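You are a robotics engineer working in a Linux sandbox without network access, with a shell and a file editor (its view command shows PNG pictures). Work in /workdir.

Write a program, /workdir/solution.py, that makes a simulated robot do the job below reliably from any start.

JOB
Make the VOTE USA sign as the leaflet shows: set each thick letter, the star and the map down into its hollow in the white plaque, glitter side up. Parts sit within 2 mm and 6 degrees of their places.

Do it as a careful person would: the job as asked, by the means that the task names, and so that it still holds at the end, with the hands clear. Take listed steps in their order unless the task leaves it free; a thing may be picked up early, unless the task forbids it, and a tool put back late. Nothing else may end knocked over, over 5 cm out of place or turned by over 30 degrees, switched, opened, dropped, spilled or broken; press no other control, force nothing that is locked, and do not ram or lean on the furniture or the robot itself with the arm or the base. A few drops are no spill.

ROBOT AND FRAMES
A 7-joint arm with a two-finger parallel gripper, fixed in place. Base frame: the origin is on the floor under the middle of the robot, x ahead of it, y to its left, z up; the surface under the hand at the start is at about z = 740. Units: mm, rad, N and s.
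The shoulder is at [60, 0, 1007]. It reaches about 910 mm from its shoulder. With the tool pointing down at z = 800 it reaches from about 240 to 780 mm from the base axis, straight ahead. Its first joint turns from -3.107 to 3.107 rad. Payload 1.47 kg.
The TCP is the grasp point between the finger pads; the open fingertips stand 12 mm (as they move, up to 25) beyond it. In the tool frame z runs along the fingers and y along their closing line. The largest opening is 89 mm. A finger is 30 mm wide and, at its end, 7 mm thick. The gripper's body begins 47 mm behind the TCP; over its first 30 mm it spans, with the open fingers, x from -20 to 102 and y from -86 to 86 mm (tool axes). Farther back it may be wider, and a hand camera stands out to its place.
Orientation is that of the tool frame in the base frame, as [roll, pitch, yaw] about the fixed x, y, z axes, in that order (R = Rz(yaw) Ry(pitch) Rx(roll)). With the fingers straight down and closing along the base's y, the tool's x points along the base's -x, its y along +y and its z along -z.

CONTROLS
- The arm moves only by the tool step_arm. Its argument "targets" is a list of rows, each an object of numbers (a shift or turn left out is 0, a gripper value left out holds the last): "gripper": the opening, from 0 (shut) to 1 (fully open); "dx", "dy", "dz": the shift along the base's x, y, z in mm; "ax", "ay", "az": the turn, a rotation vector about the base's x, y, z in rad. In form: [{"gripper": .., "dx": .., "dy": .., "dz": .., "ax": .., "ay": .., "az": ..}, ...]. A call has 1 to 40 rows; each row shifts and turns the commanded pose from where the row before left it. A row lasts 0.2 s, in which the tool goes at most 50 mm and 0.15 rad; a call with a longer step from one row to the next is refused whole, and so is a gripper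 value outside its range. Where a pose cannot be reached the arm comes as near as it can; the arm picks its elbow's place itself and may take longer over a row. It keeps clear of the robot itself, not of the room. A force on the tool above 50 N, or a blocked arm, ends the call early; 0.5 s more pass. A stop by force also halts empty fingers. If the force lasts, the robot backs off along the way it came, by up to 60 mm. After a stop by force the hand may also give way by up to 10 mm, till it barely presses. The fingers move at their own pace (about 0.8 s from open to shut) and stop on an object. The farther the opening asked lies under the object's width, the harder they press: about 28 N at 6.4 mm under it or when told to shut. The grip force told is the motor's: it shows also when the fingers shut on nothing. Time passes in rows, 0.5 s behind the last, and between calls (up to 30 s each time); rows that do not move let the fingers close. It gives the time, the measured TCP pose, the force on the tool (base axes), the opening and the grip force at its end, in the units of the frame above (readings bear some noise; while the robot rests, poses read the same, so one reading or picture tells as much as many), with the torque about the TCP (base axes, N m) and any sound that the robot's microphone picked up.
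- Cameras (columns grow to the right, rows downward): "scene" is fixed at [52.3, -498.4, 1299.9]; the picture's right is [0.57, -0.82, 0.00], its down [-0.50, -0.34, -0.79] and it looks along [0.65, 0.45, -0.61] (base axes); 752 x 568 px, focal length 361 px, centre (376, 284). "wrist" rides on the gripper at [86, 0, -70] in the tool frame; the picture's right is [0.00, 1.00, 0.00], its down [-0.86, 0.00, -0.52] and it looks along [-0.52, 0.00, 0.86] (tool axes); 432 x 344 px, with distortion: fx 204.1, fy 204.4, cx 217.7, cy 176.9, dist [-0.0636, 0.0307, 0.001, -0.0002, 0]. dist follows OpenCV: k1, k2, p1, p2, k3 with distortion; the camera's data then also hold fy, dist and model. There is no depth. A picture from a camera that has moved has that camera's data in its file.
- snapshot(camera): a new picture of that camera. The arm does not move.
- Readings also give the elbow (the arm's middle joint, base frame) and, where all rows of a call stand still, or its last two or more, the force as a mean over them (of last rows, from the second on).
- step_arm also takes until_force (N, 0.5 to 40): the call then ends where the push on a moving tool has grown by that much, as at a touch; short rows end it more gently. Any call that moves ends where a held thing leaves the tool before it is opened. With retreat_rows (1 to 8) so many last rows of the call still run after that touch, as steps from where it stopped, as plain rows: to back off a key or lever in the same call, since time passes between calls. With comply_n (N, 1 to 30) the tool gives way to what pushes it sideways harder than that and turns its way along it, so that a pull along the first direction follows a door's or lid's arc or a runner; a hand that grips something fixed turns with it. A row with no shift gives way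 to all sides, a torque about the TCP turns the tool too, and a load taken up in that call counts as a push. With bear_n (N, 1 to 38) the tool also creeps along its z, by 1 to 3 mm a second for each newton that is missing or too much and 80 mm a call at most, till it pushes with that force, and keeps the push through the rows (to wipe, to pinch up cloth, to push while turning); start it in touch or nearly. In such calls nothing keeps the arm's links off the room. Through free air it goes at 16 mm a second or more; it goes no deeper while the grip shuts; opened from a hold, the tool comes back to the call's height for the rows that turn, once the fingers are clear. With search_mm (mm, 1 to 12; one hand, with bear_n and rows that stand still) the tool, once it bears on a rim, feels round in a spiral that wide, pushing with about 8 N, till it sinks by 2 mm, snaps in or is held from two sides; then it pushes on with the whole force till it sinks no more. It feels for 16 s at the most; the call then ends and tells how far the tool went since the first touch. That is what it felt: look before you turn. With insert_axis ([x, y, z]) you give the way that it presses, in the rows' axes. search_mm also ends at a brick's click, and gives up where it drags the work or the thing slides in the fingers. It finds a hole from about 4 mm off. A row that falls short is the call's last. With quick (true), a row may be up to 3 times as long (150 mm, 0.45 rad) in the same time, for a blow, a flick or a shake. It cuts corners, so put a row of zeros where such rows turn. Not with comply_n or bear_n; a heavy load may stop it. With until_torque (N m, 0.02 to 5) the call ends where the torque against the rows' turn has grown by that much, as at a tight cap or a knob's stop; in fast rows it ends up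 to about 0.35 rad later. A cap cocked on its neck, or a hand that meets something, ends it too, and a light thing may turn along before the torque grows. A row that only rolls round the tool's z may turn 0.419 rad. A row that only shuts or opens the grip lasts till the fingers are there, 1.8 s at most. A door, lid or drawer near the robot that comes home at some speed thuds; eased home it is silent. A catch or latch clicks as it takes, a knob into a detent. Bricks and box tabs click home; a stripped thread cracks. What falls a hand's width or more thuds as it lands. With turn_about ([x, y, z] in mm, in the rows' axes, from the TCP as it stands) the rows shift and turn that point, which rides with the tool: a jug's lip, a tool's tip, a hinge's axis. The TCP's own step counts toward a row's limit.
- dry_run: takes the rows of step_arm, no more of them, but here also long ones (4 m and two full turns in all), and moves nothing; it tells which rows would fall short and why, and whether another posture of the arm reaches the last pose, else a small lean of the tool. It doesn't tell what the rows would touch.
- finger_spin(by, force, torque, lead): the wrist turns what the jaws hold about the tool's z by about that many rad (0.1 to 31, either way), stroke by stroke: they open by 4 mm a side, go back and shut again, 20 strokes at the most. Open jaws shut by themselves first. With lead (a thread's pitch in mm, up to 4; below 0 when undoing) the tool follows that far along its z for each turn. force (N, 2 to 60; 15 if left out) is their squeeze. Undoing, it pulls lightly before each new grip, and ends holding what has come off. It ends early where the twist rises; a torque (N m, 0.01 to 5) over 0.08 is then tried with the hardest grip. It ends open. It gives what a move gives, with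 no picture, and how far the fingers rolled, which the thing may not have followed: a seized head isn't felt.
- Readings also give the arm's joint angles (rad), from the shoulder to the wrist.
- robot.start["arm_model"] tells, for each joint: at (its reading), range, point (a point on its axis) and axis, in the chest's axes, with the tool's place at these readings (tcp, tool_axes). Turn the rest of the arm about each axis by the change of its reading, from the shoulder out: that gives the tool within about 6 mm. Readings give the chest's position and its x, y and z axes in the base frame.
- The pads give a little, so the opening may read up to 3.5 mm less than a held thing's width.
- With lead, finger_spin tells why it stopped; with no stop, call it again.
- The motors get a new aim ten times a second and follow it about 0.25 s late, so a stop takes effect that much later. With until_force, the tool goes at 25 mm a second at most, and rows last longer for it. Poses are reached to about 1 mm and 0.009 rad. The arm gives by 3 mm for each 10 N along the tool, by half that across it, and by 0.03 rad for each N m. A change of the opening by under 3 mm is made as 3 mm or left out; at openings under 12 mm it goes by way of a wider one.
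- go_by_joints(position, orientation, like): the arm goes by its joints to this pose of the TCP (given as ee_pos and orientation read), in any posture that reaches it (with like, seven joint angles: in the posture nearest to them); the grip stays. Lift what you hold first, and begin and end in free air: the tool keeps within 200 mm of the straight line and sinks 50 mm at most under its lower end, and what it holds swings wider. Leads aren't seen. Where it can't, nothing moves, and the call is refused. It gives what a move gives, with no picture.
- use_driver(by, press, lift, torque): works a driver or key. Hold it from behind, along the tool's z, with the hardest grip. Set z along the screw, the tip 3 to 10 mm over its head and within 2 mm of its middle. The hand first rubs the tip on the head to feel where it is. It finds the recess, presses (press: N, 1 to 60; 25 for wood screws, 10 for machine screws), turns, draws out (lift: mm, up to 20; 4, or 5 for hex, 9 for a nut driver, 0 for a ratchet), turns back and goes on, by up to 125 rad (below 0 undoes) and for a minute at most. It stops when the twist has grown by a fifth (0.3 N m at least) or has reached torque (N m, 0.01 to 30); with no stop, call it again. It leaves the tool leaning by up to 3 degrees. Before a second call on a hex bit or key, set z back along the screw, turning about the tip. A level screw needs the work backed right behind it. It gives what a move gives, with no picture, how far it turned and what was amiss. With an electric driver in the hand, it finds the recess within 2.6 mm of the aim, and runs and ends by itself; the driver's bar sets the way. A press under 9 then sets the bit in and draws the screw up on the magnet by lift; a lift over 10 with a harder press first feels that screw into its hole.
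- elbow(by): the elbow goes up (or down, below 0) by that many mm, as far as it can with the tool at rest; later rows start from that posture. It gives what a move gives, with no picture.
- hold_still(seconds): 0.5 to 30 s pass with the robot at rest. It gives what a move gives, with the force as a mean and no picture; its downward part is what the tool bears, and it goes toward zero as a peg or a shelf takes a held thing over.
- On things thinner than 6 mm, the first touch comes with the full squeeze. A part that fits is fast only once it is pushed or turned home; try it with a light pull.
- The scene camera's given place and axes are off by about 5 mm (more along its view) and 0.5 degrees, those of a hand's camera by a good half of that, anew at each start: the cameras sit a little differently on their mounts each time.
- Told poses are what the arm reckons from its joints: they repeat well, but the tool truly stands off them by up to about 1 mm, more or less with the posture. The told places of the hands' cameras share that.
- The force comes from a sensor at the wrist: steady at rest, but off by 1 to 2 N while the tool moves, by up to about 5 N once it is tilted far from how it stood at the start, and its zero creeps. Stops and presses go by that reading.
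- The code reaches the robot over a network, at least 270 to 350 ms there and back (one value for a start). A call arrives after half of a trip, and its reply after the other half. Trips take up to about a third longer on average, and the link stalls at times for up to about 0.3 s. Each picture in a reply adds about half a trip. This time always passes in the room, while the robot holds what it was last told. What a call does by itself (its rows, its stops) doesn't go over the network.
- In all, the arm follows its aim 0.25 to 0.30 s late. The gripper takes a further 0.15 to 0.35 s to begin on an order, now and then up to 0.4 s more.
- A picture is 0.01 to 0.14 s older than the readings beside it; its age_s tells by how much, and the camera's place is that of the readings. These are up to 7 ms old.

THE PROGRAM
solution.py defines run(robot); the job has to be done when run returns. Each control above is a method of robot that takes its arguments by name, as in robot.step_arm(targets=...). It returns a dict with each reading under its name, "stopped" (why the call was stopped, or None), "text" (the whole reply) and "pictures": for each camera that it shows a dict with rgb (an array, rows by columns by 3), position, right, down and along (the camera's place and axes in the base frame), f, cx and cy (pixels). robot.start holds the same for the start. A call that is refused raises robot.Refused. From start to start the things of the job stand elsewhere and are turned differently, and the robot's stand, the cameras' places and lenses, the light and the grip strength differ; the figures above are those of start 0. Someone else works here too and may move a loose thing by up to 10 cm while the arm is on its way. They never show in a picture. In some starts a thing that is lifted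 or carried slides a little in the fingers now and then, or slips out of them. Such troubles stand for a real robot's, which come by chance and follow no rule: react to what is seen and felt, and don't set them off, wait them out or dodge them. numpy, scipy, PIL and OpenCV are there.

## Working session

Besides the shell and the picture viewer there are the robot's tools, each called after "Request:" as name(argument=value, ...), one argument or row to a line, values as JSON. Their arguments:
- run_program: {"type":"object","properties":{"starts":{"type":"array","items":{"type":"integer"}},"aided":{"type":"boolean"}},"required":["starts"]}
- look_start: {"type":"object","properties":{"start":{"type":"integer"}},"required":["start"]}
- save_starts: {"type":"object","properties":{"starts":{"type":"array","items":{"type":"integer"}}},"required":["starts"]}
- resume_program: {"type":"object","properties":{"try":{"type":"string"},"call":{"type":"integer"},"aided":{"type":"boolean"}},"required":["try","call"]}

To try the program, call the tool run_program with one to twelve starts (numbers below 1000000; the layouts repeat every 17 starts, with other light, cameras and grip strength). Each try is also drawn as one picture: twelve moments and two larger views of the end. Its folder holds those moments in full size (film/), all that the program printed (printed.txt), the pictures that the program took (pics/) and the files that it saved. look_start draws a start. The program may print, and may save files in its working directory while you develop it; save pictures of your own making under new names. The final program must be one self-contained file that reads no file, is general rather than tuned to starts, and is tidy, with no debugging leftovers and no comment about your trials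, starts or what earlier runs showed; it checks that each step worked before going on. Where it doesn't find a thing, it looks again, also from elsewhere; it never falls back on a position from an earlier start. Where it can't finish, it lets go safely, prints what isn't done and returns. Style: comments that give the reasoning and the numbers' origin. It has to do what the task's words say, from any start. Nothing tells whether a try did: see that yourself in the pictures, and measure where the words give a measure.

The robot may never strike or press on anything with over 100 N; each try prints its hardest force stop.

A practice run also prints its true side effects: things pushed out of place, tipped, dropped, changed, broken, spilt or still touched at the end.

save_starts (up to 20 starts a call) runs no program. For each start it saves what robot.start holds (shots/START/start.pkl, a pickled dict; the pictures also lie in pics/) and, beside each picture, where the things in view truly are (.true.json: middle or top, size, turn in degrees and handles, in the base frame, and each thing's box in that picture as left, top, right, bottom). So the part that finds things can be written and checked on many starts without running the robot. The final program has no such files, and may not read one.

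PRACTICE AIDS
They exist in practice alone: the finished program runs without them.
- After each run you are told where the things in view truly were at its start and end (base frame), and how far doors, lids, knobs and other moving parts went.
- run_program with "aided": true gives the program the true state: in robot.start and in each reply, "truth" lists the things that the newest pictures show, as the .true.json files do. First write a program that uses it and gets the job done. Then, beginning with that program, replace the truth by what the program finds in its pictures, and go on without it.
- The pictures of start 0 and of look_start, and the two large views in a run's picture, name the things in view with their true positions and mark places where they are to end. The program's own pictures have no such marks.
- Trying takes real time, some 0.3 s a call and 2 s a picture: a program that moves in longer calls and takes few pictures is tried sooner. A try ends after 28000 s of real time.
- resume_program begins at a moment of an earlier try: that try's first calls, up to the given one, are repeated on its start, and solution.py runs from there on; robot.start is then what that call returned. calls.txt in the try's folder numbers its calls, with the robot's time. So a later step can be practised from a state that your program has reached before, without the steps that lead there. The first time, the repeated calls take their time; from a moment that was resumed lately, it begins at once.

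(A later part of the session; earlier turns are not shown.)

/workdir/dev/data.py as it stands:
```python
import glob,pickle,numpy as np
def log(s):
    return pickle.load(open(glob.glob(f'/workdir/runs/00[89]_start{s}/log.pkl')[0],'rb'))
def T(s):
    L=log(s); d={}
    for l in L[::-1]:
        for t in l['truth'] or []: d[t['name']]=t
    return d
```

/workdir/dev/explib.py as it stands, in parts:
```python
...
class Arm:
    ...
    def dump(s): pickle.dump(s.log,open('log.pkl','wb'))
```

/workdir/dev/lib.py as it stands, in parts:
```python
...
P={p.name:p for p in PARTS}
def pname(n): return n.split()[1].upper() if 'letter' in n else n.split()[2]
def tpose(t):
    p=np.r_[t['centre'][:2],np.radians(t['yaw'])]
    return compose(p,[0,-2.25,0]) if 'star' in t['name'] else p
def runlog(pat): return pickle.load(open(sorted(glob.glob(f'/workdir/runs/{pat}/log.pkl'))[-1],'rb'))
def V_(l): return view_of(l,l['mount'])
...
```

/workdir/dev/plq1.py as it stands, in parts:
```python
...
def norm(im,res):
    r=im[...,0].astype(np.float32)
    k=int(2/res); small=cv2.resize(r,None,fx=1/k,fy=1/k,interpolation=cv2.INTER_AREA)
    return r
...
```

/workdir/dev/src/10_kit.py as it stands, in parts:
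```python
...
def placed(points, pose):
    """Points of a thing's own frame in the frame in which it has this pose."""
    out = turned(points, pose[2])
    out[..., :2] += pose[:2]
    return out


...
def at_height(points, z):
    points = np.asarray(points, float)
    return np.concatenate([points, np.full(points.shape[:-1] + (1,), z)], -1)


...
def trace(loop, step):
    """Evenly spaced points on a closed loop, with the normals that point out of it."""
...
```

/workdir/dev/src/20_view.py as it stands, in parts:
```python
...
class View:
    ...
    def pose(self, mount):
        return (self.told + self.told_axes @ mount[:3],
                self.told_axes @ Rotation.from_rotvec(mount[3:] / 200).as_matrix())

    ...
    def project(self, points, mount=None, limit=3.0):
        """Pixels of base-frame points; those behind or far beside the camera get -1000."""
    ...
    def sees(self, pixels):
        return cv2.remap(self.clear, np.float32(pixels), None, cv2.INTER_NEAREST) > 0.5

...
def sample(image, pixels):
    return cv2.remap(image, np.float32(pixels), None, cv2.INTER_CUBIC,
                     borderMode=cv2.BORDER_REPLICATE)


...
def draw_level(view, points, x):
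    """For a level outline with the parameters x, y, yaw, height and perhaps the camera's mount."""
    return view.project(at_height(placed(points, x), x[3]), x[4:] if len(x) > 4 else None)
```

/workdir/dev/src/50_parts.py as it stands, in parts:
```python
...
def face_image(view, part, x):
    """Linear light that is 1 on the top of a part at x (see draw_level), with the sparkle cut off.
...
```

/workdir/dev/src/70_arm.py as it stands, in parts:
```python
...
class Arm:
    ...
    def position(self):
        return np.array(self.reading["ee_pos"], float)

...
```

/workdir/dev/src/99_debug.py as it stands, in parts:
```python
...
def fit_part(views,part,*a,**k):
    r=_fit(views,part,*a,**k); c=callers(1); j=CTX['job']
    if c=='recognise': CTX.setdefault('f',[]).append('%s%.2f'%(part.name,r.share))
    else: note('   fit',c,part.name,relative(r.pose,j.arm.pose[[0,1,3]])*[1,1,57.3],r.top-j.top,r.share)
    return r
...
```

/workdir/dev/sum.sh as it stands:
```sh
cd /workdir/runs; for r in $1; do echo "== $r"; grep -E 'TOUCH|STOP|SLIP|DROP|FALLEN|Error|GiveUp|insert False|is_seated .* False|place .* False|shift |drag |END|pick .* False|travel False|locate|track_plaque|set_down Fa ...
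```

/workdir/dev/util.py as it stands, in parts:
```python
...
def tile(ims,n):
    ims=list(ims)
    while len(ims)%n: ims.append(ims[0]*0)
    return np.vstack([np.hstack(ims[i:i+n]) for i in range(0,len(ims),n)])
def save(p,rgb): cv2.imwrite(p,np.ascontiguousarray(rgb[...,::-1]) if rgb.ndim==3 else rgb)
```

Request:
run_program(
  starts=[102,103,104,105,106,107,108,109,110,111,112,113],
)

```text
start 102: the program ran to its end; ended at 753 s after 434 calls; force stops 0; side effects: none; picture: runs/023_start102/film.png
truly, at the start (base frame, mm): sign plaque middle [398.0, 309.0, 749.0], turned -52.0 degrees; thick v letter middle [659.0, -3.0, 748.0], turned -31.0 degrees; thick o letter middle [530.0, 152.0, 748.0], turned 130.0 degrees; thick t letter middle [591.0, 190.0, 748.0], turned 27.0 degrees; thick e letter middle [551.0, -65.0, 748.0], turned -162.0 degrees; thick u letter middle [783.0, 148.0, 748.0], turned -157.0 degrees; thick s letter middle [668.0, 120.0, 748.0], turned -48.0 degrees; thick a letter middle [376.0, 149.0, 748.0], turned 105.0 degrees; thick red star middle [443.0, 60.0, 748.0], turned 103.0 degrees; thick glitter map inlay middle [566.0, 54.0, 748.0], turned -50.0 degrees
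truly, at the end (base frame, mm): sign plaque middle [398.0, 309.0, 749.0], turned -52.0 degrees; thick v letter middle [364.0, 407.0, 760.0], turned -52.0 degrees; thick o letter middle [395.0, 366.0, 760.0], turned -132.0 degrees; thick t letter middle [425.0, 328.0, 760.0], turned -53.0 degrees; thick e letter middle [451.0, 294.0, 760.0], turned -52.0 degrees; thick u letter middle [314.0, 365.0, 760.0], turned -52.0 degrees; thick s letter middle [340.0, 332.0, 760.0], turned -54.0 degrees; thick a letter middle [371.0, 293.0, 760.0], turned -52.0 degrees; thick red star middle [482.0, 252.0, 760.0], turned -124.0 degrees; thick glitter map inlay middle [420.0, 230.0, 760.0], turned -52.0 degrees; sign leaflet middle [602.0, 382.0, 873.0], turned -45.0 degrees; thumb nut middle [105.0, 446.0, 746.0], turned -45.0 degrees; clamp frame middle [152.0, 562.0, 757.0], turned -43.0 degrees; frame rest middle [152.0, 562.0, 746.0], turned -45.0 degrees; thumb nut middle [50.0, 473.0, 746.0], turned -45.0 degrees; thumb nut middle [23.0, 528.0, 746.0], turned -45.0 degrees
All nine parts sit in their hollows.

start 103: the program ran to its end; ended at 744 s after 452 calls; force stops 0; side effects: none; picture: runs/023_start103/film.png
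truly, at the start (base frame, mm): sign plaque middle [480.0, 309.0, 749.0], turned -47.0 degrees; thick v letter middle [547.0, 81.0, 748.0], turned 54.0 degrees; thick o letter middle [657.0, -28.0, 748.0], turned -129.0 degrees; thick t letter middle [872.0, 191.0, 748.0], turned 52.0 degrees; thick e letter middle [411.0, 125.0, 748.0], turned 26.0 degrees; thick u letter middle [646.0, -104.0, 748.0], turned 44.0 degrees; thick s letter middle [731.0, 15.0, 748.0], turned -61.0 degrees; thick a letter middle [482.0, 138.0, 748.0], turned 146.0 degrees; thick red star middle [796.0, 140.0, 748.0], turned 85.0 degrees; thick glitter map inlay middle [650.0, 150.0, 748.0], turned -25.0 degrees; door middle [298.0, -581.0, 999.0], turned to 0.0 degrees (shut 0.0, open 100.0)
truly, at the end (base frame, mm): sign plaque middle [480.0, 309.0, 749.0], turned -47.0 degrees; thick v letter middle [437.0, 403.0, 760.0], turned -46.0 degrees; thick o letter middle [471.0, 366.0, 760.0], turned -56.0 degrees; thick t letter middle [505.0, 330.0, 760.0], turned -47.0 degrees; thick e letter middle [534.0, 299.0, 760.0], turned -47.0 degrees; thick u letter middle [391.0, 357.0, 760.0], turned -47.0 degrees; thick s letter middle [420.0, 326.0, 760.0], turned -46.0 degrees; thick a letter middle [454.0, 291.0, 760.0], turned -47.0 degrees; thick red star middle [565.0, 261.0, 760.0], turned 97.0 degrees; thick glitter map inlay middle [509.0, 233.0, 760.0], turned -47.0 degrees; sign leaflet middle [672.0, 382.0, 873.0], turned -45.0 degrees; thumb nut middle [176.0, 446.0, 746.0], turned -45.0 degrees; clamp frame middle [223.0, 562.0, 757.0], turned -43.0 degrees; frame rest middle [223.0, 562.0, 746.0], turned -45.0 degrees; thumb nut middle [121.0, 473.0, 746.0], turned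 -45.0 degrees; thumb nut middle [94.0, 528.0, 746.0], turned -45.0 degrees
truly, parts that move: door turns from 0 (shut) to 100 (open) degrees: 0 at the start, 0 to 0 on the way, 0 at the end
All nine parts sit in their hollows.

start 104: the program ran to its end; ended at 1022 s after 577 calls; force stops 0; side effects: none; picture: runs/023_start104/film.png
truly, at the start (base frame, mm): sign plaque middle [338.0, 474.0, 749.0], turned 117.0 degrees; thick v letter middle [818.0, 245.0, 748.0], turned -177.0 degrees; thick o letter middle [582.0, 44.0, 748.0], turned -161.0 degrees; thick t letter middle [747.0, 132.0, 748.0], turned -59.0 degrees; thick e letter middle [678.0, 100.0, 748.0], turned -44.0 degrees; thick u letter middle [466.0, 143.0, 748.0], turned 19.0 degrees; thick s letter middle [534.0, 288.0, 748.0], turned -17.0 degrees; thick a letter middle [396.0, 269.0, 748.0], turned 25.0 degrees; thick red star middle [660.0, 195.0, 748.0], turned 165.0 degrees; thick glitter map inlay middle [586.0, 146.0, 748.0], turned -46.0 degrees; door middle [263.0, -475.0, 999.0], turned to 0.0 degrees (shut 0.0, open 100.0)
truly, at the end (base frame, mm): sign plaque middle [338.0, 474.0, 749.0], turned 117.0 degrees; thick v letter middle [354.0, 373.0, 760.0], turned 117.0 degrees; thick o letter middle [331.0, 418.0, 760.0], turned 46.0 degrees; thick t letter middle [308.0, 461.0, 760.0], turned 118.0 degrees; thick e letter middle [289.0, 499.0, 760.0], turned 117.0 degrees; thick u letter middle [410.0, 404.0, 760.0], turned 117.0 degrees; thick s letter middle [390.0, 442.0, 760.0], turned 117.0 degrees; thick a letter middle [368.0, 486.0, 760.0], turned 116.0 degrees; thick red star middle [266.0, 547.0, 760.0], turned 45.0 degrees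; thick glitter map inlay middle [332.0, 557.0, 760.0], turned 118.0 degrees; sign leaflet middle [629.0, 499.0, 873.0], turned -45.0 degrees; thumb nut middle [141.0, 552.0, 746.0], turned -45.0 degrees; clamp frame middle [188.0, 668.0, 757.0], turned -43.0 degrees; frame rest middle [188.0, 668.0, 746.0], turned -45.0 degrees
truly, parts that move: door turns from 0 (shut) to 100 (open) degrees: 0 at the start, 0 to 0 on the way, 0 at the end
All nine parts sit in their hollows.

start 105: the program ran to its end; ended at 807 s after 474 calls; force stops 0; side effects: none; picture: runs/023_start105/film.png
truly, at the start (base frame, mm): sign plaque middle [327.0, 485.0, 749.0], turned -49.0 degrees; thick v letter middle [679.0, 193.0, 748.0], turned -15.0 degrees; thick o letter middle [506.0, 266.0, 748.0], turned -40.0 degrees; thick t letter middle [260.0, 381.0, 748.0], turned -168.0 degrees; thick e letter middle [552.0, 123.0, 748.0], turned 128.0 degrees; thick u letter middle [549.0, 326.0, 748.0], turned 12.0 degrees; thick s letter middle [459.0, 350.0, 748.0], turned 9.0 degrees; thick a letter middle [416.0, 256.0, 748.0], turned 3.0 degrees; thick red star middle [788.0, 315.0, 748.0], turned -167.0 degrees; thick glitter map inlay middle [572.0, 214.0, 748.0], turned -53.0 degrees
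truly, at the end (base frame, mm): sign plaque middle [327.0, 485.0, 749.0], turned -49.0 degrees; thick v letter middle [288.0, 580.0, 760.0], turned -50.0 degrees; thick o letter middle [321.0, 541.0, 760.0], turned -59.0 degrees; thick t letter middle [352.0, 504.0, 760.0], turned -49.0 degrees; thick e letter middle [380.0, 472.0, 760.0], turned -50.0 degrees; thick u letter middle [241.0, 537.0, 760.0], turned -49.0 degrees; thick s letter middle [268.0, 504.0, 760.0], turned 130.0 degrees; thick a letter middle [300.0, 467.0, 760.0], turned -49.0 degrees; thick red star middle [411.0, 434.0, 760.0], turned 23.0 degrees; thick glitter map inlay middle [352.0, 407.0, 760.0], turned -49.0 degrees; sign leaflet middle [604.0, 518.0, 873.0], turned -47.0 degrees
All nine parts sit in their hollows.

start 106: the program ran to its end; ended at 701 s after 406 calls; force stops 0; side effects: none; picture: runs/023_start106/film.png
truly, at the start (base frame, mm): sign plaque middle [294.0, 409.0, 749.0], turned -45.0 degrees; thick v letter middle [652.0, 171.0, 748.0], turned -132.0 degrees; thick o letter middle [364.0, 129.0, 748.0], turned -69.0 degrees; thick t letter middle [404.0, 227.0, 748.0], turned 68.0 degrees; thick e letter middle [503.0, 67.0, 748.0], turned -146.0 degrees; thick u letter middle [537.0, 233.0, 748.0], turned -34.0 degrees; thick s letter middle [169.0, 339.0, 748.0], turned -62.0 degrees; thick a letter middle [282.0, 230.0, 748.0], turned -19.0 degrees; thick red star middle [727.0, 290.0, 748.0], turned 73.0 degrees; thick glitter map inlay middle [497.0, 162.0, 748.0], turned -40.0 degrees; sign leaflet middle [432.0, 531.0, 873.0], turned -46.0 degrees
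truly, at the end (base frame, mm): sign plaque middle [294.0, 409.0, 749.0], turned -45.0 degrees; thick v letter middle [248.0, 501.0, 760.0], turned -45.0 degrees; thick o letter middle [283.0, 465.0, 760.0], turned 157.0 degrees; thick t letter middle [318.0, 430.0, 760.0], turned -45.0 degrees; thick e letter middle [348.0, 400.0, 760.0], turned -44.0 degrees; thick u letter middle [204.0, 454.0, 760.0], turned -45.0 degrees; thick s letter middle [235.0, 424.0, 760.0], turned -45.0 degrees; thick a letter middle [269.0, 389.0, 760.0], turned -45.0 degrees; thick red star middle [385.0, 363.0, 760.0], turned -117.0 degrees; thick glitter map inlay middle [326.0, 333.0, 760.0], turned -45.0 degrees; sign leaflet middle [432.0, 531.0, 873.0], turned -46.0 degrees; thumb nut middle [-1.0, 552.0, 746.0], turned -45.0 degrees; clamp frame middle [46.0, 668.0, 757.0], turned -43.0 degrees; frame rest middle [46.0, 668.0, 746.0], turned -45.0 degrees; thumb nut middle [-56.0, 579.0, 746.0], turned -45.0 degrees; thumb nut middle [-83.0, 634.0, 746.0], turned -45.0 degrees
All nine parts sit in their hollows.

start 107: the program ran to its end; ended at 670 s after 396 calls; force stops 0; side effects: none; picture: runs/023_start107/film.png
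truly, at the start (base frame, mm): sign plaque middle [178.0, 378.0, 749.0], turned -53.0 degrees; thick v letter middle [553.0, 123.0, 748.0], turned -68.0 degrees; thick o letter middle [470.0, 169.0, 748.0], turned -128.0 degrees; thick t letter middle [659.0, 260.0, 748.0], turned -70.0 degrees; thick u letter middle [386.0, 326.0, 748.0], turned 37.0 degrees; thick s letter middle [641.0, 176.0, 748.0], turned -139.0 degrees; thick a letter middle [431.0, 284.0, 748.0], turned -132.0 degrees; thick red star middle [443.0, 81.0, 748.0], turned -117.0 degrees; thick glitter map inlay middle [386.0, 199.0, 748.0], turned -40.0 degrees; sign leaflet middle [447.0, 509.0, 873.0], turned -44.0 degrees; thumb nut middle [-1.0, 552.0, 746.0], turned -45.0 degrees; clamp frame middle [46.0, 668.0, 757.0], turned -43.0 degrees; frame rest middle [46.0, 668.0, 746.0], turned -45.0 degrees; thumb nut middle [-56.0, 579.0, 746.0], turned -45.0 degrees
truly, at the end (base frame, mm): sign plaque middle [178.0, 378.0, 749.0], turned -53.0 degrees; thick v letter middle [145.0, 475.0, 760.0], turned -53.0 degrees; thick o letter middle [175.0, 435.0, 760.0], turned -151.0 degrees; thick t letter middle [205.0, 395.0, 760.0], turned -53.0 degrees; thick e letter middle [231.0, 363.0, 760.0], turned -53.0 degrees; thick u letter middle [95.0, 435.0, 760.0], turned -52.0 degrees; thick s letter middle [121.0, 401.0, 760.0], turned 127.0 degrees; thick a letter middle [150.0, 361.0, 760.0], turned -53.0 degrees; thick red star middle [262.0, 322.0, 760.0], turned -53.0 degrees; thick glitter map inlay middle [199.0, 298.0, 760.0], turned -53.0 degrees; thumb nut middle [-1.0, 552.0, 746.0], turned -45.0 degrees; thumb nut middle [-56.0, 579.0, 746.0], turned -45.0 degrees; clamp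 frame middle [46.0, 668.0, 757.0], turned -43.0 degrees; frame rest middle [46.0, 668.0, 746.0], turned -45.0 degrees; sign leaflet middle [447.0, 509.0, 873.0], turned -44.0 degrees; thumb nut middle [-83.0, 634.0, 746.0], turned -45.0 degrees
All nine parts sit in their hollows.

start 108: the program ran to its end; ended at 722 s after 417 calls; force stops 0; side effects: none; picture: runs/023_start108/film.png
truly, at the start (base frame, mm): sign plaque middle [413.0, 354.0, 749.0], turned 37.0 degrees; thick v letter middle [534.0, 233.0, 748.0], turned -107.0 degrees; thick o letter middle [728.0, 18.0, 748.0], turned -73.0 degrees; thick t letter middle [615.0, 166.0, 748.0], turned -148.0 degrees; thick e letter middle [589.0, 87.0, 748.0], turned 10.0 degrees; thick u letter middle [596.0, 272.0, 748.0], turned 161.0 degrees; thick s letter middle [839.0, 165.0, 748.0], turned 125.0 degrees; thick a letter middle [464.0, 153.0, 748.0], turned 164.0 degrees; thick red star middle [769.0, 143.0, 748.0], turned -50.0 degrees; thick glitter map inlay middle [686.0, 127.0, 748.0], turned -56.0 degrees
truly, at the end (base frame, mm): sign plaque middle [413.0, 354.0, 749.0], turned 37.0 degrees; thick v letter middle [316.0, 321.0, 760.0], turned 38.0 degrees; thick o letter middle [356.0, 351.0, 760.0], turned -98.0 degrees; thick t letter middle [396.0, 381.0, 760.0], turned 37.0 degrees; thick e letter middle [429.0, 406.0, 760.0], turned 37.0 degrees; thick u letter middle [356.0, 271.0, 760.0], turned 37.0 degrees; thick s letter middle [390.0, 296.0, 760.0], turned 37.0 degrees; thick a letter middle [429.0, 326.0, 760.0], turned 37.0 degrees; thick red star middle [472.0, 437.0, 760.0], turned -35.0 degrees; thick glitter map inlay middle [493.0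, 374.0, 760.0], turned 37.0 degrees; thumb nut middle [212.0, 481.0, 746.0], turned -45.0 degrees; thumb nut middle [156.0, 508.0, 746.0], turned -45.0 degrees; clamp frame middle [258.0, 597.0, 757.0], turned -43.0 degrees; frame rest middle [258.0, 597.0, 746.0], turned -45.0 degrees; thumb nut middle [130.0, 564.0, 746.0], turned -45.0 degrees; sign leaflet middle [708.0, 418.0, 873.0], turned -45.0 degrees
All nine parts sit in their hollows.

start 109: the program ran to its end; ended at 809 s after 486 calls; force stops 0; side effects: none; picture: runs/023_start109/film.png
truly, at the start (base frame, mm): sign plaque middle [387.0, 344.0, 749.0], turned -45.0 degrees; thick v letter middle [630.0, -45.0, 748.0], turned 49.0 degrees; thick o letter middle [500.0, 5.0, 748.0], turned -70.0 degrees; thick t letter middle [615.0, 141.0, 748.0], turned 34.0 degrees; thick e letter middle [563.0, -71.0, 748.0], turned -70.0 degrees; thick u letter middle [804.0, 148.0, 748.0], turned 6.0 degrees; thick s letter middle [376.0, 132.0, 748.0], turned -25.0 degrees; thick a letter middle [525.0, 203.0, 748.0], turned -36.0 degrees; thick red star middle [656.0, 16.0, 748.0], turned 136.0 degrees; thick glitter map inlay middle [569.0, 60.0, 748.0], turned -53.0 degrees; sign leaflet middle [602.0, 382.0, 873.0], turned -45.0 degrees; thumb nut middle [105.0, 446.0, 746.0], turned -45.0 degrees; clamp frame middle [152.0, 562.0, 757.0], turned -43.0 degrees; frame rest middle [152.0, 562.0, 746.0], turned -45.0 degrees
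truly, at the end (base frame, mm): sign plaque middle [387.0, 344.0, 749.0], turned -45.0 degrees; thick v letter middle [341.0, 436.0, 760.0], turned -45.0 degrees; thick o letter middle [376.0, 400.0, 760.0], turned 35.0 degrees; thick t letter middle [411.0, 365.0, 760.0], turned -45.0 degrees; thick e letter middle [441.0, 335.0, 760.0], turned -45.0 degrees; thick u letter middle [297.0, 389.0, 760.0], turned -46.0 degrees; thick s letter middle [327.0, 358.0, 760.0], turned -46.0 degrees; thick a letter middle [362.0, 324.0, 760.0], turned -45.0 degrees; thick red star middle [478.0, 297.0, 760.0], turned -118.0 degrees; thick glitter map inlay middle [418.0, 267.0, 760.0], turned -45.0 degrees; sign leaflet middle [602.0, 382.0, 873.0], turned -45.0 degrees; thumb nut middle [105.0, 446.0, 746.0], turned -45.0 degrees; clamp frame middle [152.0, 562.0, 757.0], turned -43.0 degrees; frame rest middle [152.0, 562.0, 746.0], turned -45.0 degrees; thumb nut middle [50.0, 473.0, 746.0], turned -45.0 degrees; thumb nut middle [23.0, 528.0, 746.0], turned -45.0 degrees
All nine parts sit in their hollows.

start 110: the program ran to its end; ended at 722 s after 422 calls; force stops 0; side effects: none; picture: runs/023_start110/film.png
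truly, at the start (base frame, mm): sign plaque middle [302.0, 364.0, 749.0], turned 141.0 degrees; thick v letter middle [649.0, 25.0, 748.0], turned 74.0 degrees; thick o letter middle [515.0, 171.0, 748.0], turned -22.0 degrees; thick t letter middle [722.0, 91.0, 748.0], turned 131.0 degrees; thick e letter middle [580.0, -37.0, 748.0], turned -41.0 degrees; thick u letter middle [653.0, 157.0, 748.0], turned 20.0 degrees; thick s letter middle [481.0, 29.0, 748.0], turned -109.0 degrees; thick a letter middle [272.0, 184.0, 748.0], turned -163.0 degrees; thick red star middle [402.0, 189.0, 748.0], turned 82.0 degrees; thick glitter map inlay middle [568.0, 72.0, 748.0], turned -138.0 degrees; sign leaflet middle [551.0, 411.0, 873.0], turned -45.0 degrees; thumb nut middle [105.0, 446.0, 746.0], turned -45.0 degrees; clamp frame middle [152.0, 562.0, 757.0], turned -43.0 degrees; frame rest middle [152.0, 562.0, 746.0], turned -45.0 degrees
truly, at the end (base frame, mm): sign plaque middle [302.0, 364.0, 749.0], turned 141.0 degrees; thick v letter middle [358.0, 277.0, 760.0], turned 141.0 degrees; thick o letter middle [318.0, 309.0, 760.0], turned -151.0 degrees; thick t letter middle [279.0, 340.0, 760.0], turned 141.0 degrees; thick e letter middle [248.0, 367.0, 760.0], turned 141.0 degrees; thick u letter middle [397.0, 328.0, 760.0], turned 140.0 degrees; thick s letter middle [363.0, 356.0, 760.0], turned 140.0 degrees; thick a letter middle [325.0, 386.0, 760.0], turned 140.0 degrees; thick red star middle [211.0, 402.0, 760.0], turned -75.0 degrees; thick glitter map inlay middle [263.0, 437.0, 760.0], turned 141.0 degrees; sign leaflet middle [551.0, 411.0, 873.0], turned -45.0 degrees; thumb nut middle [105.0, 446.0, 746.0], turned -45.0 degrees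; clamp frame middle [152.0, 562.0, 757.0], turned -43.0 degrees; frame rest middle [152.0, 562.0, 746.0], turned -45.0 degrees; thumb nut middle [50.0, 473.0, 746.0], turned -45.0 degrees; thumb nut middle [23.0, 528.0, 746.0], turned -45.0 degrees
All nine parts sit in their hollows.

start 111: the program ran to its end; ended at 1104 s after 640 calls; force stops 0; side effects: none; picture: runs/023_start111/film.png
truly, at the start (base frame, mm): sign plaque middle [463.0, 365.0, 749.0], turned -31.0 degrees; thick v letter middle [787.0, 33.0, 748.0], turned 108.0 degrees; thick o letter middle [643.0, 12.0, 748.0], turned -6.0 degrees; thick t letter middle [866.0, 123.0, 748.0], turned 27.0 degrees; thick e letter middle [575.0, 64.0, 748.0], turned -122.0 degrees; thick u letter middle [660.0, 217.0, 748.0], turned 142.0 degrees; thick s letter middle [470.0, 163.0, 748.0], turned 120.0 degrees; thick a letter middle [633.0, 149.0, 748.0], turned -101.0 degrees; thick red star middle [716.0, 91.0, 748.0], turned -129.0 degrees; thick glitter map inlay middle [757.0, 163.0, 748.0], turned -49.0 degrees; door middle [334.0, -546.0, 999.0], turned to 0.0 degrees (shut 0.0, open 100.0)
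truly, at the end (base frame, mm): sign plaque middle [462.0, 364.0, 749.0], turned -31.0 degrees; thick v letter middle [396.0, 442.0, 760.0], turned -32.0 degrees; thick o letter middle [439.0, 416.0, 760.0], turned -25.0 degrees; thick t letter middle [481.0, 390.0, 760.0], turned -31.0 degrees; thick e letter middle [517.0, 369.0, 760.0], turned -32.0 degrees; thick u letter middle [363.0, 387.0, 760.0], turned -31.0 degrees; thick s letter middle [400.0, 365.0, 760.0], turned -32.0 degrees; thick a letter middle [442.0, 339.0, 760.0], turned -32.0 degrees; thick red star middle [561.0, 342.0, 760.0], turned -31.0 degrees; thick glitter map inlay middle [510.0, 297.0, 760.0], turned -31.0 degrees; sign leaflet middle [731.0, 395.0, 873.0], turned -44.0 degrees; thumb nut middle [212.0, 481.0, 746.0], turned -45.0 degrees; clamp frame middle [258.0, 597.0, 757.0], turned -43.0 degrees; frame rest middle [258.0, 597.0, 746.0], turned -45.0 degrees; thumb nut middle [156.0, 508.0, 746.0], turned -45.0 degrees
truly, parts that move: door turns from 0 (shut) to 100 (open) degrees: 0 at the start, 0 to 0 on the way, 0 at the end
All nine parts sit in their hollows.

start 112: the program ran to its end; ended at 856 s after 507 calls; force stops 0; side effects: none; picture: runs/023_start112/film.png
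truly, at the start (base frame, mm): sign plaque middle [368.0, 403.0, 749.0], turned -45.0 degrees; thick v letter middle [627.0, 88.0, 748.0], turned 129.0 degrees; thick o letter middle [370.0, 199.0, 748.0], turned -16.0 degrees; thick t letter middle [512.0, 228.0, 748.0], turned 122.0 degrees; thick e letter middle [539.0, 2.0, 748.0], turned -13.0 degrees; thick u letter middle [603.0, 202.0, 748.0], turned -151.0 degrees; thick s letter middle [482.0, 164.0, 748.0], turned 17.0 degrees; thick a letter middle [764.0, 311.0, 748.0], turned -38.0 degrees; thick red star middle [684.0, 169.0, 748.0], turned 30.0 degrees; thick glitter map inlay middle [560.0, 119.0, 748.0], turned -120.0 degrees
truly, at the end (base frame, mm): sign plaque middle [368.0, 403.0, 749.0], turned -45.0 degrees; thick v letter middle [322.0, 495.0, 760.0], turned -46.0 degrees; thick o letter middle [357.0, 459.0, 760.0], turned 59.0 degrees; thick t letter middle [392.0, 424.0, 760.0], turned -45.0 degrees; thick e letter middle [421.0, 395.0, 760.0], turned -46.0 degrees; thick u letter middle [277.0, 449.0, 760.0], turned -45.0 degrees; thick s letter middle [308.0, 418.0, 760.0], turned 134.0 degrees; thick a letter middle [343.0, 384.0, 760.0], turned -45.0 degrees; thick red star middle [458.0, 356.0, 760.0], turned -118.0 degrees; thick glitter map inlay middle [399.0, 327.0, 760.0], turned -45.0 degrees; sign leaflet middle [566.0, 488.0, 873.0], turned -45.0 degrees; thumb nut middle [70.0, 552.0, 746.0], turned -45.0 degrees; clamp frame middle [117.0, 668.0, 757.0], turned -43.0 degrees; frame rest middle [117.0, 668.0, 746.0], turned -45.0 degrees; thumb nut middle [15.0, 579.0, 746.0], turned -45.0 degrees; thumb nut middle [-12.0, 634.0, 746.0], turned -45.0 degrees
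All nine parts sit in their hollows.

start 113: the program ran to its end; ended at 683 s after 405 calls; force stops 0; side effects: none; picture: runs/023_start113/film.png
truly, at the start (base frame, mm): sign plaque middle [479.0, 234.0, 749.0], turned -42.0 degrees; thick v letter middle [594.0, 72.0, 748.0], turned 90.0 degrees; thick o letter middle [513.0, -38.0, 748.0], turned -18.0 degrees; thick t letter middle [345.0, 160.0, 748.0], turned -91.0 degrees; thick e letter middle [715.0, -42.0, 748.0], turned -116.0 degrees; thick u letter middle [463.0, 31.0, 748.0], turned -30.0 degrees; thick s letter middle [659.0, 113.0, 748.0], turned -174.0 degrees; thick a letter middle [418.0, 98.0, 748.0], turned 38.0 degrees; thick red star middle [783.0, 101.0, 748.0], turned 9.0 degrees; thick glitter map inlay middle [598.0, -82.0, 748.0], turned 116.0 degrees; door middle [263.0, -617.0, 999.0], turned to 0.0 degrees (shut 0.0, open 100.0)
truly, at the end (base frame, mm): sign plaque middle [479.0, 234.0, 749.0], turned -42.0 degrees; thick v letter middle [427.0, 324.0, 760.0], turned -42.0 degrees; thick o letter middle [465.0, 289.0, 760.0], turned 151.0 degrees; thick t letter middle [501.0, 257.0, 760.0], turned -41.0 degrees; thick e letter middle [533.0, 229.0, 760.0], turned -42.0 degrees; thick u letter middle [386.0, 274.0, 760.0], turned -42.0 degrees; thick s letter middle [418.0, 245.0, 760.0], turned -42.0 degrees; thick a letter middle [454.0, 213.0, 760.0], turned -42.0 degrees; thick red star middle [571.0, 196.0, 760.0], turned -42.0 degrees; thick glitter map inlay middle [514.0, 160.0, 760.0], turned -42.0 degrees; sign leaflet middle [603.0, 382.0, 873.0], turned -44.0 degrees; thumb nut middle [141.0, 411.0, 746.0], turned -45.0 degrees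; clamp frame middle [187.0, 527.0, 757.0], turned -43.0 degrees; frame rest middle [187.0, 527.0, 746.0], turned -45.0 degrees; thumb nut middle [86.0, 438.0, 746.0], turned -45.0 degrees
truly, parts that move: door turns from 0 (shut) to 100 (open) degrees: 0 at the start, 0 to 0 on the way, 0 at the end
All nine parts sit in their hollows.
```

```bash
cd /workdir; ls runs/023_start102; sh dev/sum.sh '023_*' 12 | cut -c1-330
```

```text
calls.txt
film
film.png
log.pkl
notes.txt
pics
printed.txt
solution.py
== 023_start102
V:6 5 0 O:5 5 0 T:0 E:7 8 [insert False ] E:0 U:2 S:0 A:0 star:0 map:0 
     752 END VOTEUSAstarmap 758.03 cpu 26.86
== 023_start103
V:6 6 7 0 O:0 [shift T False] [drag T True] [shift T True] T:0 E:0 U:0 S:-0 A:0 [shift star True] star:0 map:-0 
     744 END VOTEUSAstarmap 757.93 cpu 29.93
== 023_start104
[shift V True] V:8 [insert False ] V:6 6 0 O:1 T:-0 E:0 U:0 S:0 
     670 SLIP A go/travel/insert [389.6  313.6  810.6    0.77  -0.  ] 0.0 stopped in row 4: the held thing left the tool; the commanded pose is now the m
   [rescue A True] A:7 2 star:0 
     846 SLIP map lift_to/lift/pick [582.8 143.2 810.5  -0.8   0. ] 23.5 stopped in row 4: the held thing left the tool; the commanded pose is now the me
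   [rescue map True] map:-0 
    1022 END VOTEUSAstarmap 757.83 cpu 31.19
== 023_start105
      51 STOP go/measure_room/learn_place [ 0.44  1.17 -0.9   0.08 -0.  ] [-0.2, -0.1, 0.1] 88.8  reach
      54 STOP go/measure_room/learn_place [ 8.79  6.83 -0.1   0.12 -0.  ] [-0.2, 0.0, 0.1] 88.8  reach
   [pick V False] [shift V True] [shift V True] V:0 O:0 T:1 E:0 U:0 S:0 A:0 [shift star False] [drag star True] star:0 map:0 
     806 END VOTEUSAstarmap 758.53 cpu 35.2
== 023_start106
[shift V True] V:0 O:0 T:-0 E:0 U:-0 S:-0 A:-0 star:0 map:-0 
     700 END VOTEUSAstarmap 757.73 cpu 29.14
== 023_start107
V:1 O:-0 T:0 E:0 U:0 S:0 A:6 6 6 6 0 star:5 6 -0 map:0 
     670 END VOTEUSAstarmap 757.93 cpu 25.89
== 023_start108
V:0 [pick O False] O:1 T:6 1 E:0 U:0 [shift S True] S:-0 A:-0 star:0 map:-0 
     721 END VOTEUSAstarmap 757.63 cpu 31.72
== 023_start109
[shift V True] V:0 O:0 T:0 E:7 2 U:6 0 S:6 6 -0 A:0 
     597 SLIP star go/travel/insert [543.5  190.   809.7    0.41   0.  ] 5.7 stopped in row 4: the held thing left the tool; the commanded pose is now th
   [rescue star True] star:0 
     694 SLIP map lower_to/insert/attempt [416.   264.9  792.7   -0.78   0.  ] 29.2 stopped in row 7: the held thing left the tool; the commanded pose is
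   [rescue map True] 
     809 END VOTEUSAstarmap 757.53 cpu 29.23
== 023_start110
V:0 O:0 T:0 E:-0 U:6 6 0 S:-0 A:1 star:0 map:6 6 7 1 
     722 END VOTEUSAstarmap 757.73 cpu 28.3
== 023_start111
[shift V True] V:0 O:8 [insert False ] 
     267 SLIP O go/travel/set_down [389.2  287.9  809.6    0.64   0.  ] 19.6 stopped in row 5: the held thing left the tool; the commanded pose is now th
   [rescue O True] O:0 [shift T True] T:10 [insert False ] T:0 
     507 SLIP E go/travel/insert [518.4  358.4  809.3    2.54  -0.  ] 0.0 stopped in row 8: the held thing left the tool; the commanded pose is now the m
   [is_seated E False] 
     546 FALLEN E [] (527 294 759 y300 l0 s0.76)
   [retrieve E True] [rescue E True] E:0 U:0 S:9 [insert False ] S:-0 A:0 star:0 map:1 
    1104 END VOTEUSAstarmap 757.73 cpu 42.97
== 023_start112
V:0 O:0 
     269 SLIP T go/travel/insert [481.4 277.1 810.1   1.4  -0. ] 0.0 stopped in row 7: the held thing left the tool; the commanded pose is now the measur
   [rescue T True] T:0 E:0 U:1 S:0 [shift A False] [drag A True] A:0 star:1 
     698 SLIP map lift_to/lift/pick [557.2  121.2  811.    -2.09   0.  ] 30.4 stopped in row 4: the held thing left the tool; the commanded pose is now t
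   [rescue map True] map:-0 
     856 END VOTEUSAstarmap 758.43 cpu 30.79
== 023_start113
V:-0 O:0 T:0 [shift E True] E:0 U:5 0 S:1 A:-0 star:5 6 0 map:0 
     682 END VOTEUSAstarmap 757.93 cpu 29.45
```

```bash
cd /workdir/dev; cat > t33.py <<'EOF'
from lib import *
import gc
# mean picture of a part in its true frame, and the same turned by its symmetry
out={}
for run in sorted(d.split('/')[-2] for d in glob.glob('/workdir/runs/02[01]_*/log.pkl')):
    L=runlog(run)
    for l in L:
        if not l['tag'].startswith(('pick','look_down/locate')) or not l['truth']: continue
        for t in l['truth']:
            if 'thick' not in t['name'] or t['tilt']>2 or t['centre'][2]>750: continue
            n=pname(t['name'])
            if n not in('S','O','star') : continue
            p=P[n]; v=V_(l); tp=tpose(t)
            if np.linalg.norm(v.position[:2]-tp[:2])>110 or v.position[2]>920: continue
            if not v.sees(v.project(at_height(placed(p.outer,tp),756))[None]).all(): continue
            s=fit_part([v],p,tp,756)
            if s.share<.8: continue
            s=s._replace(pose=np.r_[s.pose[:2],tp[2] if n=='O' else s.pose[2]])
            g=np.arange(-28,28.01,.125); xy=np.stack(np.meshgrid(g,-g),-1)
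            im=sample(face_image(v,p,np.r_[s.pose,s.top]),v.project(at_height(placed(xy,s.pose),s.top)))
            rgb=sample(v.rgb,v.project(at_height(placed(xy,s.pose),s.top)))
            out.setdefault(n,[]).append((np.clip(im,0,1.1).astype(np.float16),(rgb/rgb.mean()).astype(np.float16)))
    del L; gc.collect()
ims=[]
for n,a in out.items():
    m=np.mean([x[0].astype(np.float32) for x in a],0); c=np.mean([x[1].astype(np.float32) for x in a],0); print(n,len(a))
    r=cv2.warpAffine(m,cv2.getRotationMatrix2D((224,224),{'S':180,'O':90,'star':72}[n],1),(449,449))
    ims+=[np.uint8(np.clip(c/c.max()*255,0,255)),np.uint8(np.clip(np.dstack([m]*3)*230,0,255)),np.uint8(np.clip(128+np.dstack([m-r]*3)*400,0,255))]
    print(' max diff',abs(m-r).max(),'slope per mm',np.abs(np.gradient(m,axis=1)).max()*8)
save('a.png',tile(ims,3))
EOF
python3 t33.py
```

```text
O 73
 max diff 0.597035 slope per mm 0.86260056
S 76
 max diff 0.48167497 slope per mm 0.7447703
star 58
 max diff 0.9005502 slope per mm 0.68877125
```

View /workdir/dev/a.png

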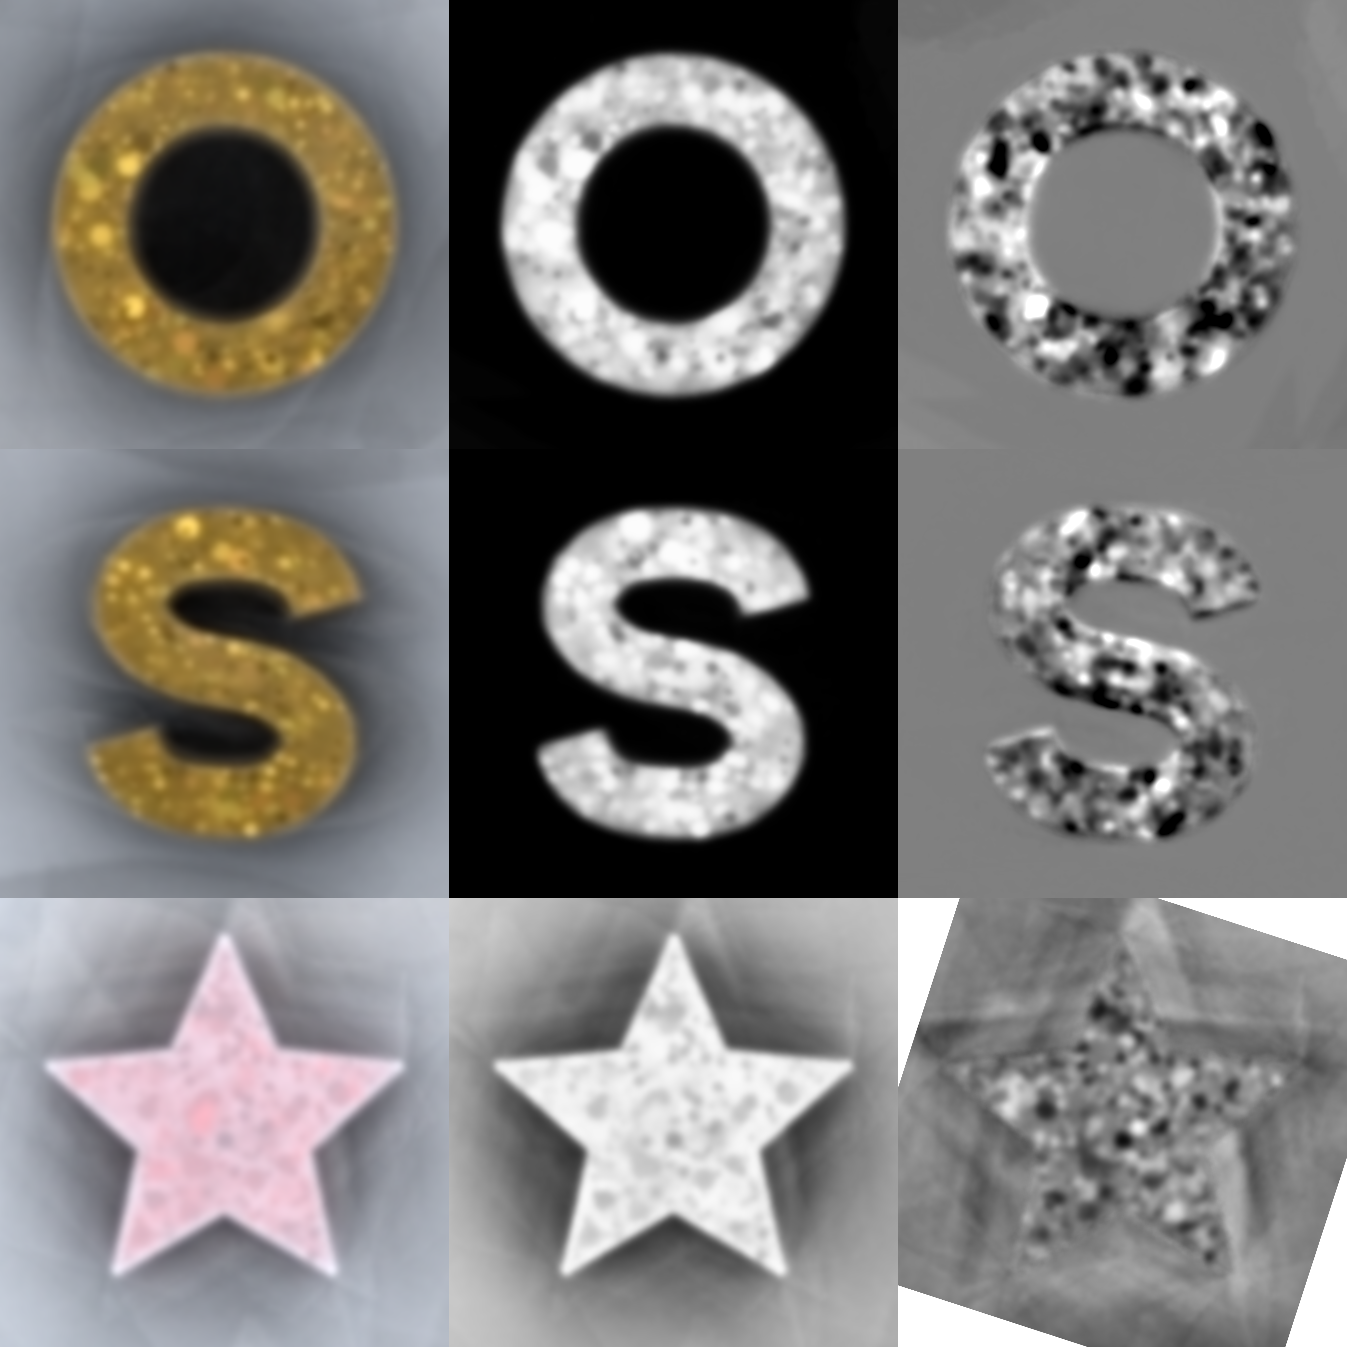

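```bash
cd /workdir/dev; python3 -c "
import json;d=json.load(open('../shots/3/pics/000_scene.true.json')) if 0 else None
import glob;f=glob.glob('../shots/3/**/*.true.json',recursive=True)[0];d=json.load(open(f));print([x for x in (d if isinstance(d,list) else d.get('things',d)) if ' s letter' in str(x)])"
cat > t34.py <<'EOF'
from lib import *
import gc
out=[]; p=P['S']
for run in sorted(d.split('/')[-2] for d in glob.glob('/workdir/runs/0[12][0-9]_*/log.pkl')):
    if run[:3] not in('015','016','017','020','021'): continue
    try: L=runlog(run)
    except Exception as e: continue
    for i,l in enumerate(L):
        if not l['tag'].startswith(('pick','look_down/locate')) or not l['truth']: continue
        for t in l['truth']:
            if 'thick s' not in t['name'] or t['tilt']>2 or t['centre'][2]>750: continue
            v=V_(l); tp=tpose(t)
            if np.linalg.norm(v.position[:2]-tp[:2])>110 or v.position[2]>920: continue
            if np.linalg.norm(l['r']['ee_pos'][:2]-tp[:2])>(20 if l['tag'].startswith('pick') else 200): continue
            out.append(dict(run=run,i=i,l={k:l[k] for k in('pic','r','mount','tag')},tp=tp))
    del L; gc.collect()
pickle.dump(out,open('s.pkl','wb')); print(len(out),len({o['run'] for o in out}))
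EOF
python3 t34.py
cat > t35.py <<'EOF'
from lib import *
S=pickle.load(open('s.pkl','rb')); p=P['S']
pts,nrm=trace(p.outer,0.5); R=[]
d=np.arange(-2.5,2.51,.05)
for o in S:
    v=V_(o['l']); s=fit_part([v],p,o['tp'],756)
    if s.share<.8: continue
    x=np.r_[s.pose,s.top]; im=face_image(v,p,x)
    q=draw_level(v,(pts[:,None]+d[:,None]*nrm[:,None]).reshape(-1,2),x).reshape(len(pts),-1,2)
    pr=sample(im,q); pr[~v.sees(q).all(1)]=np.nan; R.append(pr)
m=np.nanmean(R,0); print(len(R))
off=np.array([d[np.argmin(abs(r-.45))] for r in m]); E=pts+off[:,None]*nrm
E=ndimage.gaussian_filter1d(E,1,axis=0,mode='wrap')
from scipy.spatial import cKDTree
from scipy.optimize import least_squares
Ef,Nf=trace(E,.05); T_=cKDTree(Ef)
def res(x):
    q=placed(-E,x); _,k=T_.query(q); return np.sum((q-Ef[k])*Nf[k],1)
r=least_squares(res,np.zeros(3),diff_step=None,x_scale=[1,1,.05]); print(r.x,'rms',np.sqrt(np.mean(r.fun**2)),'max',abs(r.fun).max())
for k in range(0,len(E),8): print(E[k],round(off[k],2),round(r.fun[k],2))
pickle.dump(E,open('sE.pkl','wb'))
EOF
python3 t35.py
```

```text
[{'name': 'thick s letter', 'centre': [459.0, 350.0, 748.0], 'size': [34.0, 41.0, 16.0], 'yaw': 9.0, 'tilt': 0, 'foot_top_z': [740.0, 756.0], 'box': [378, 123, 406, 143]}]
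104 20
96
[-0.04  0.16  0.  ] rms 0.1436850206723104 max 0.4644249260554474
[-8.47 19.08] -0.35 0.02
[-11.9   17.15] -0.0 0.2
[-14.63  14.29] -0.0 0.04
[-16.    10.65] -0.3 -0.04
[-16.07   6.7 ] -0.05 0.05
[-14.52   3.11] -0.05 0.01
[-11.83   0.18] -0.0 0.1
[-8.37 -1.77] -0.25 -0.27
[-4.77 -3.16] -0.4 -0.12
[-0.88 -4.06] -0.1 -0.18
[ 3.01 -5.  ] -0.0 -0.03
[ 6.48 -6.92] -0.0 -0.03
[  5.86 -10.37] -0.0 0.04
[  2.14 -11.83] -0.25 -0.34
[ -1.87 -11.59] -0.0 -0.06
[ -5.95 -10.99] -0.6 -0.44
[-8.51 -7.86] -0.15 -0.01
[-11.73  -7.73] -0.0 -0.13
[-15.52  -8.96] -0.15 -0.13
[-16.27 -11.92] 0.2 0.05
[-14.07 -15.24] -0.1 0.06
[-11.07 -17.83] -0.0 0.1
[ -7.38 -19.28] -0.1 -0.17
[ -3.51 -20.18] -0.0 -0.02
[  0.47 -20.49] -0.1 0.04
[  4.43 -20.31] -0.0 -0.0
[  8.21 -18.96] -0.3 -0.06
[ 11.5  -16.98] -0.45 -0.23
[ 14.37 -14.38] -0.05 -0.03
[ 15.95 -10.73] -0.0 0.04
[16.03 -6.83] -0.2 -0.03
[14.63 -3.17] 0.1 0.0
[11.92 -0.25] -0.0 -0.1
[8.68 2.06] -0.05 0.26
[4.93 3.38] -0.1 0.11
[1.06 4.39] -0.0 0.2
[-2.87  5.14] -0.25 0.04
[-6.44  7.02] -0.2 0.02
[-6.04 10.48] -0.05 -0.06
[-2.37 11.62] 0.1 0.35
[ 1.62 11.71] -0.05 0.05
[ 5.51 10.86] -0.1 0.44
[8.33 8.18] -0.2 0.04
[11.59  7.73] 0.15 0.12
[15.4   8.95] -0.05 0.12
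[16.29 11.81] 0.1 -0.05
[14.16 15.15] -0.1 -0.06
[11.23 17.77] -0.1 -0.08
[ 7.66 19.51] 0.05 0.14
[ 3.75 20.33] 0.05 0.05
[-0.24 20.63] 0.1 -0.02
[-4.24 20.49] 0.1 -0.05
[-8.04 19.28] -0.25 0.1
```

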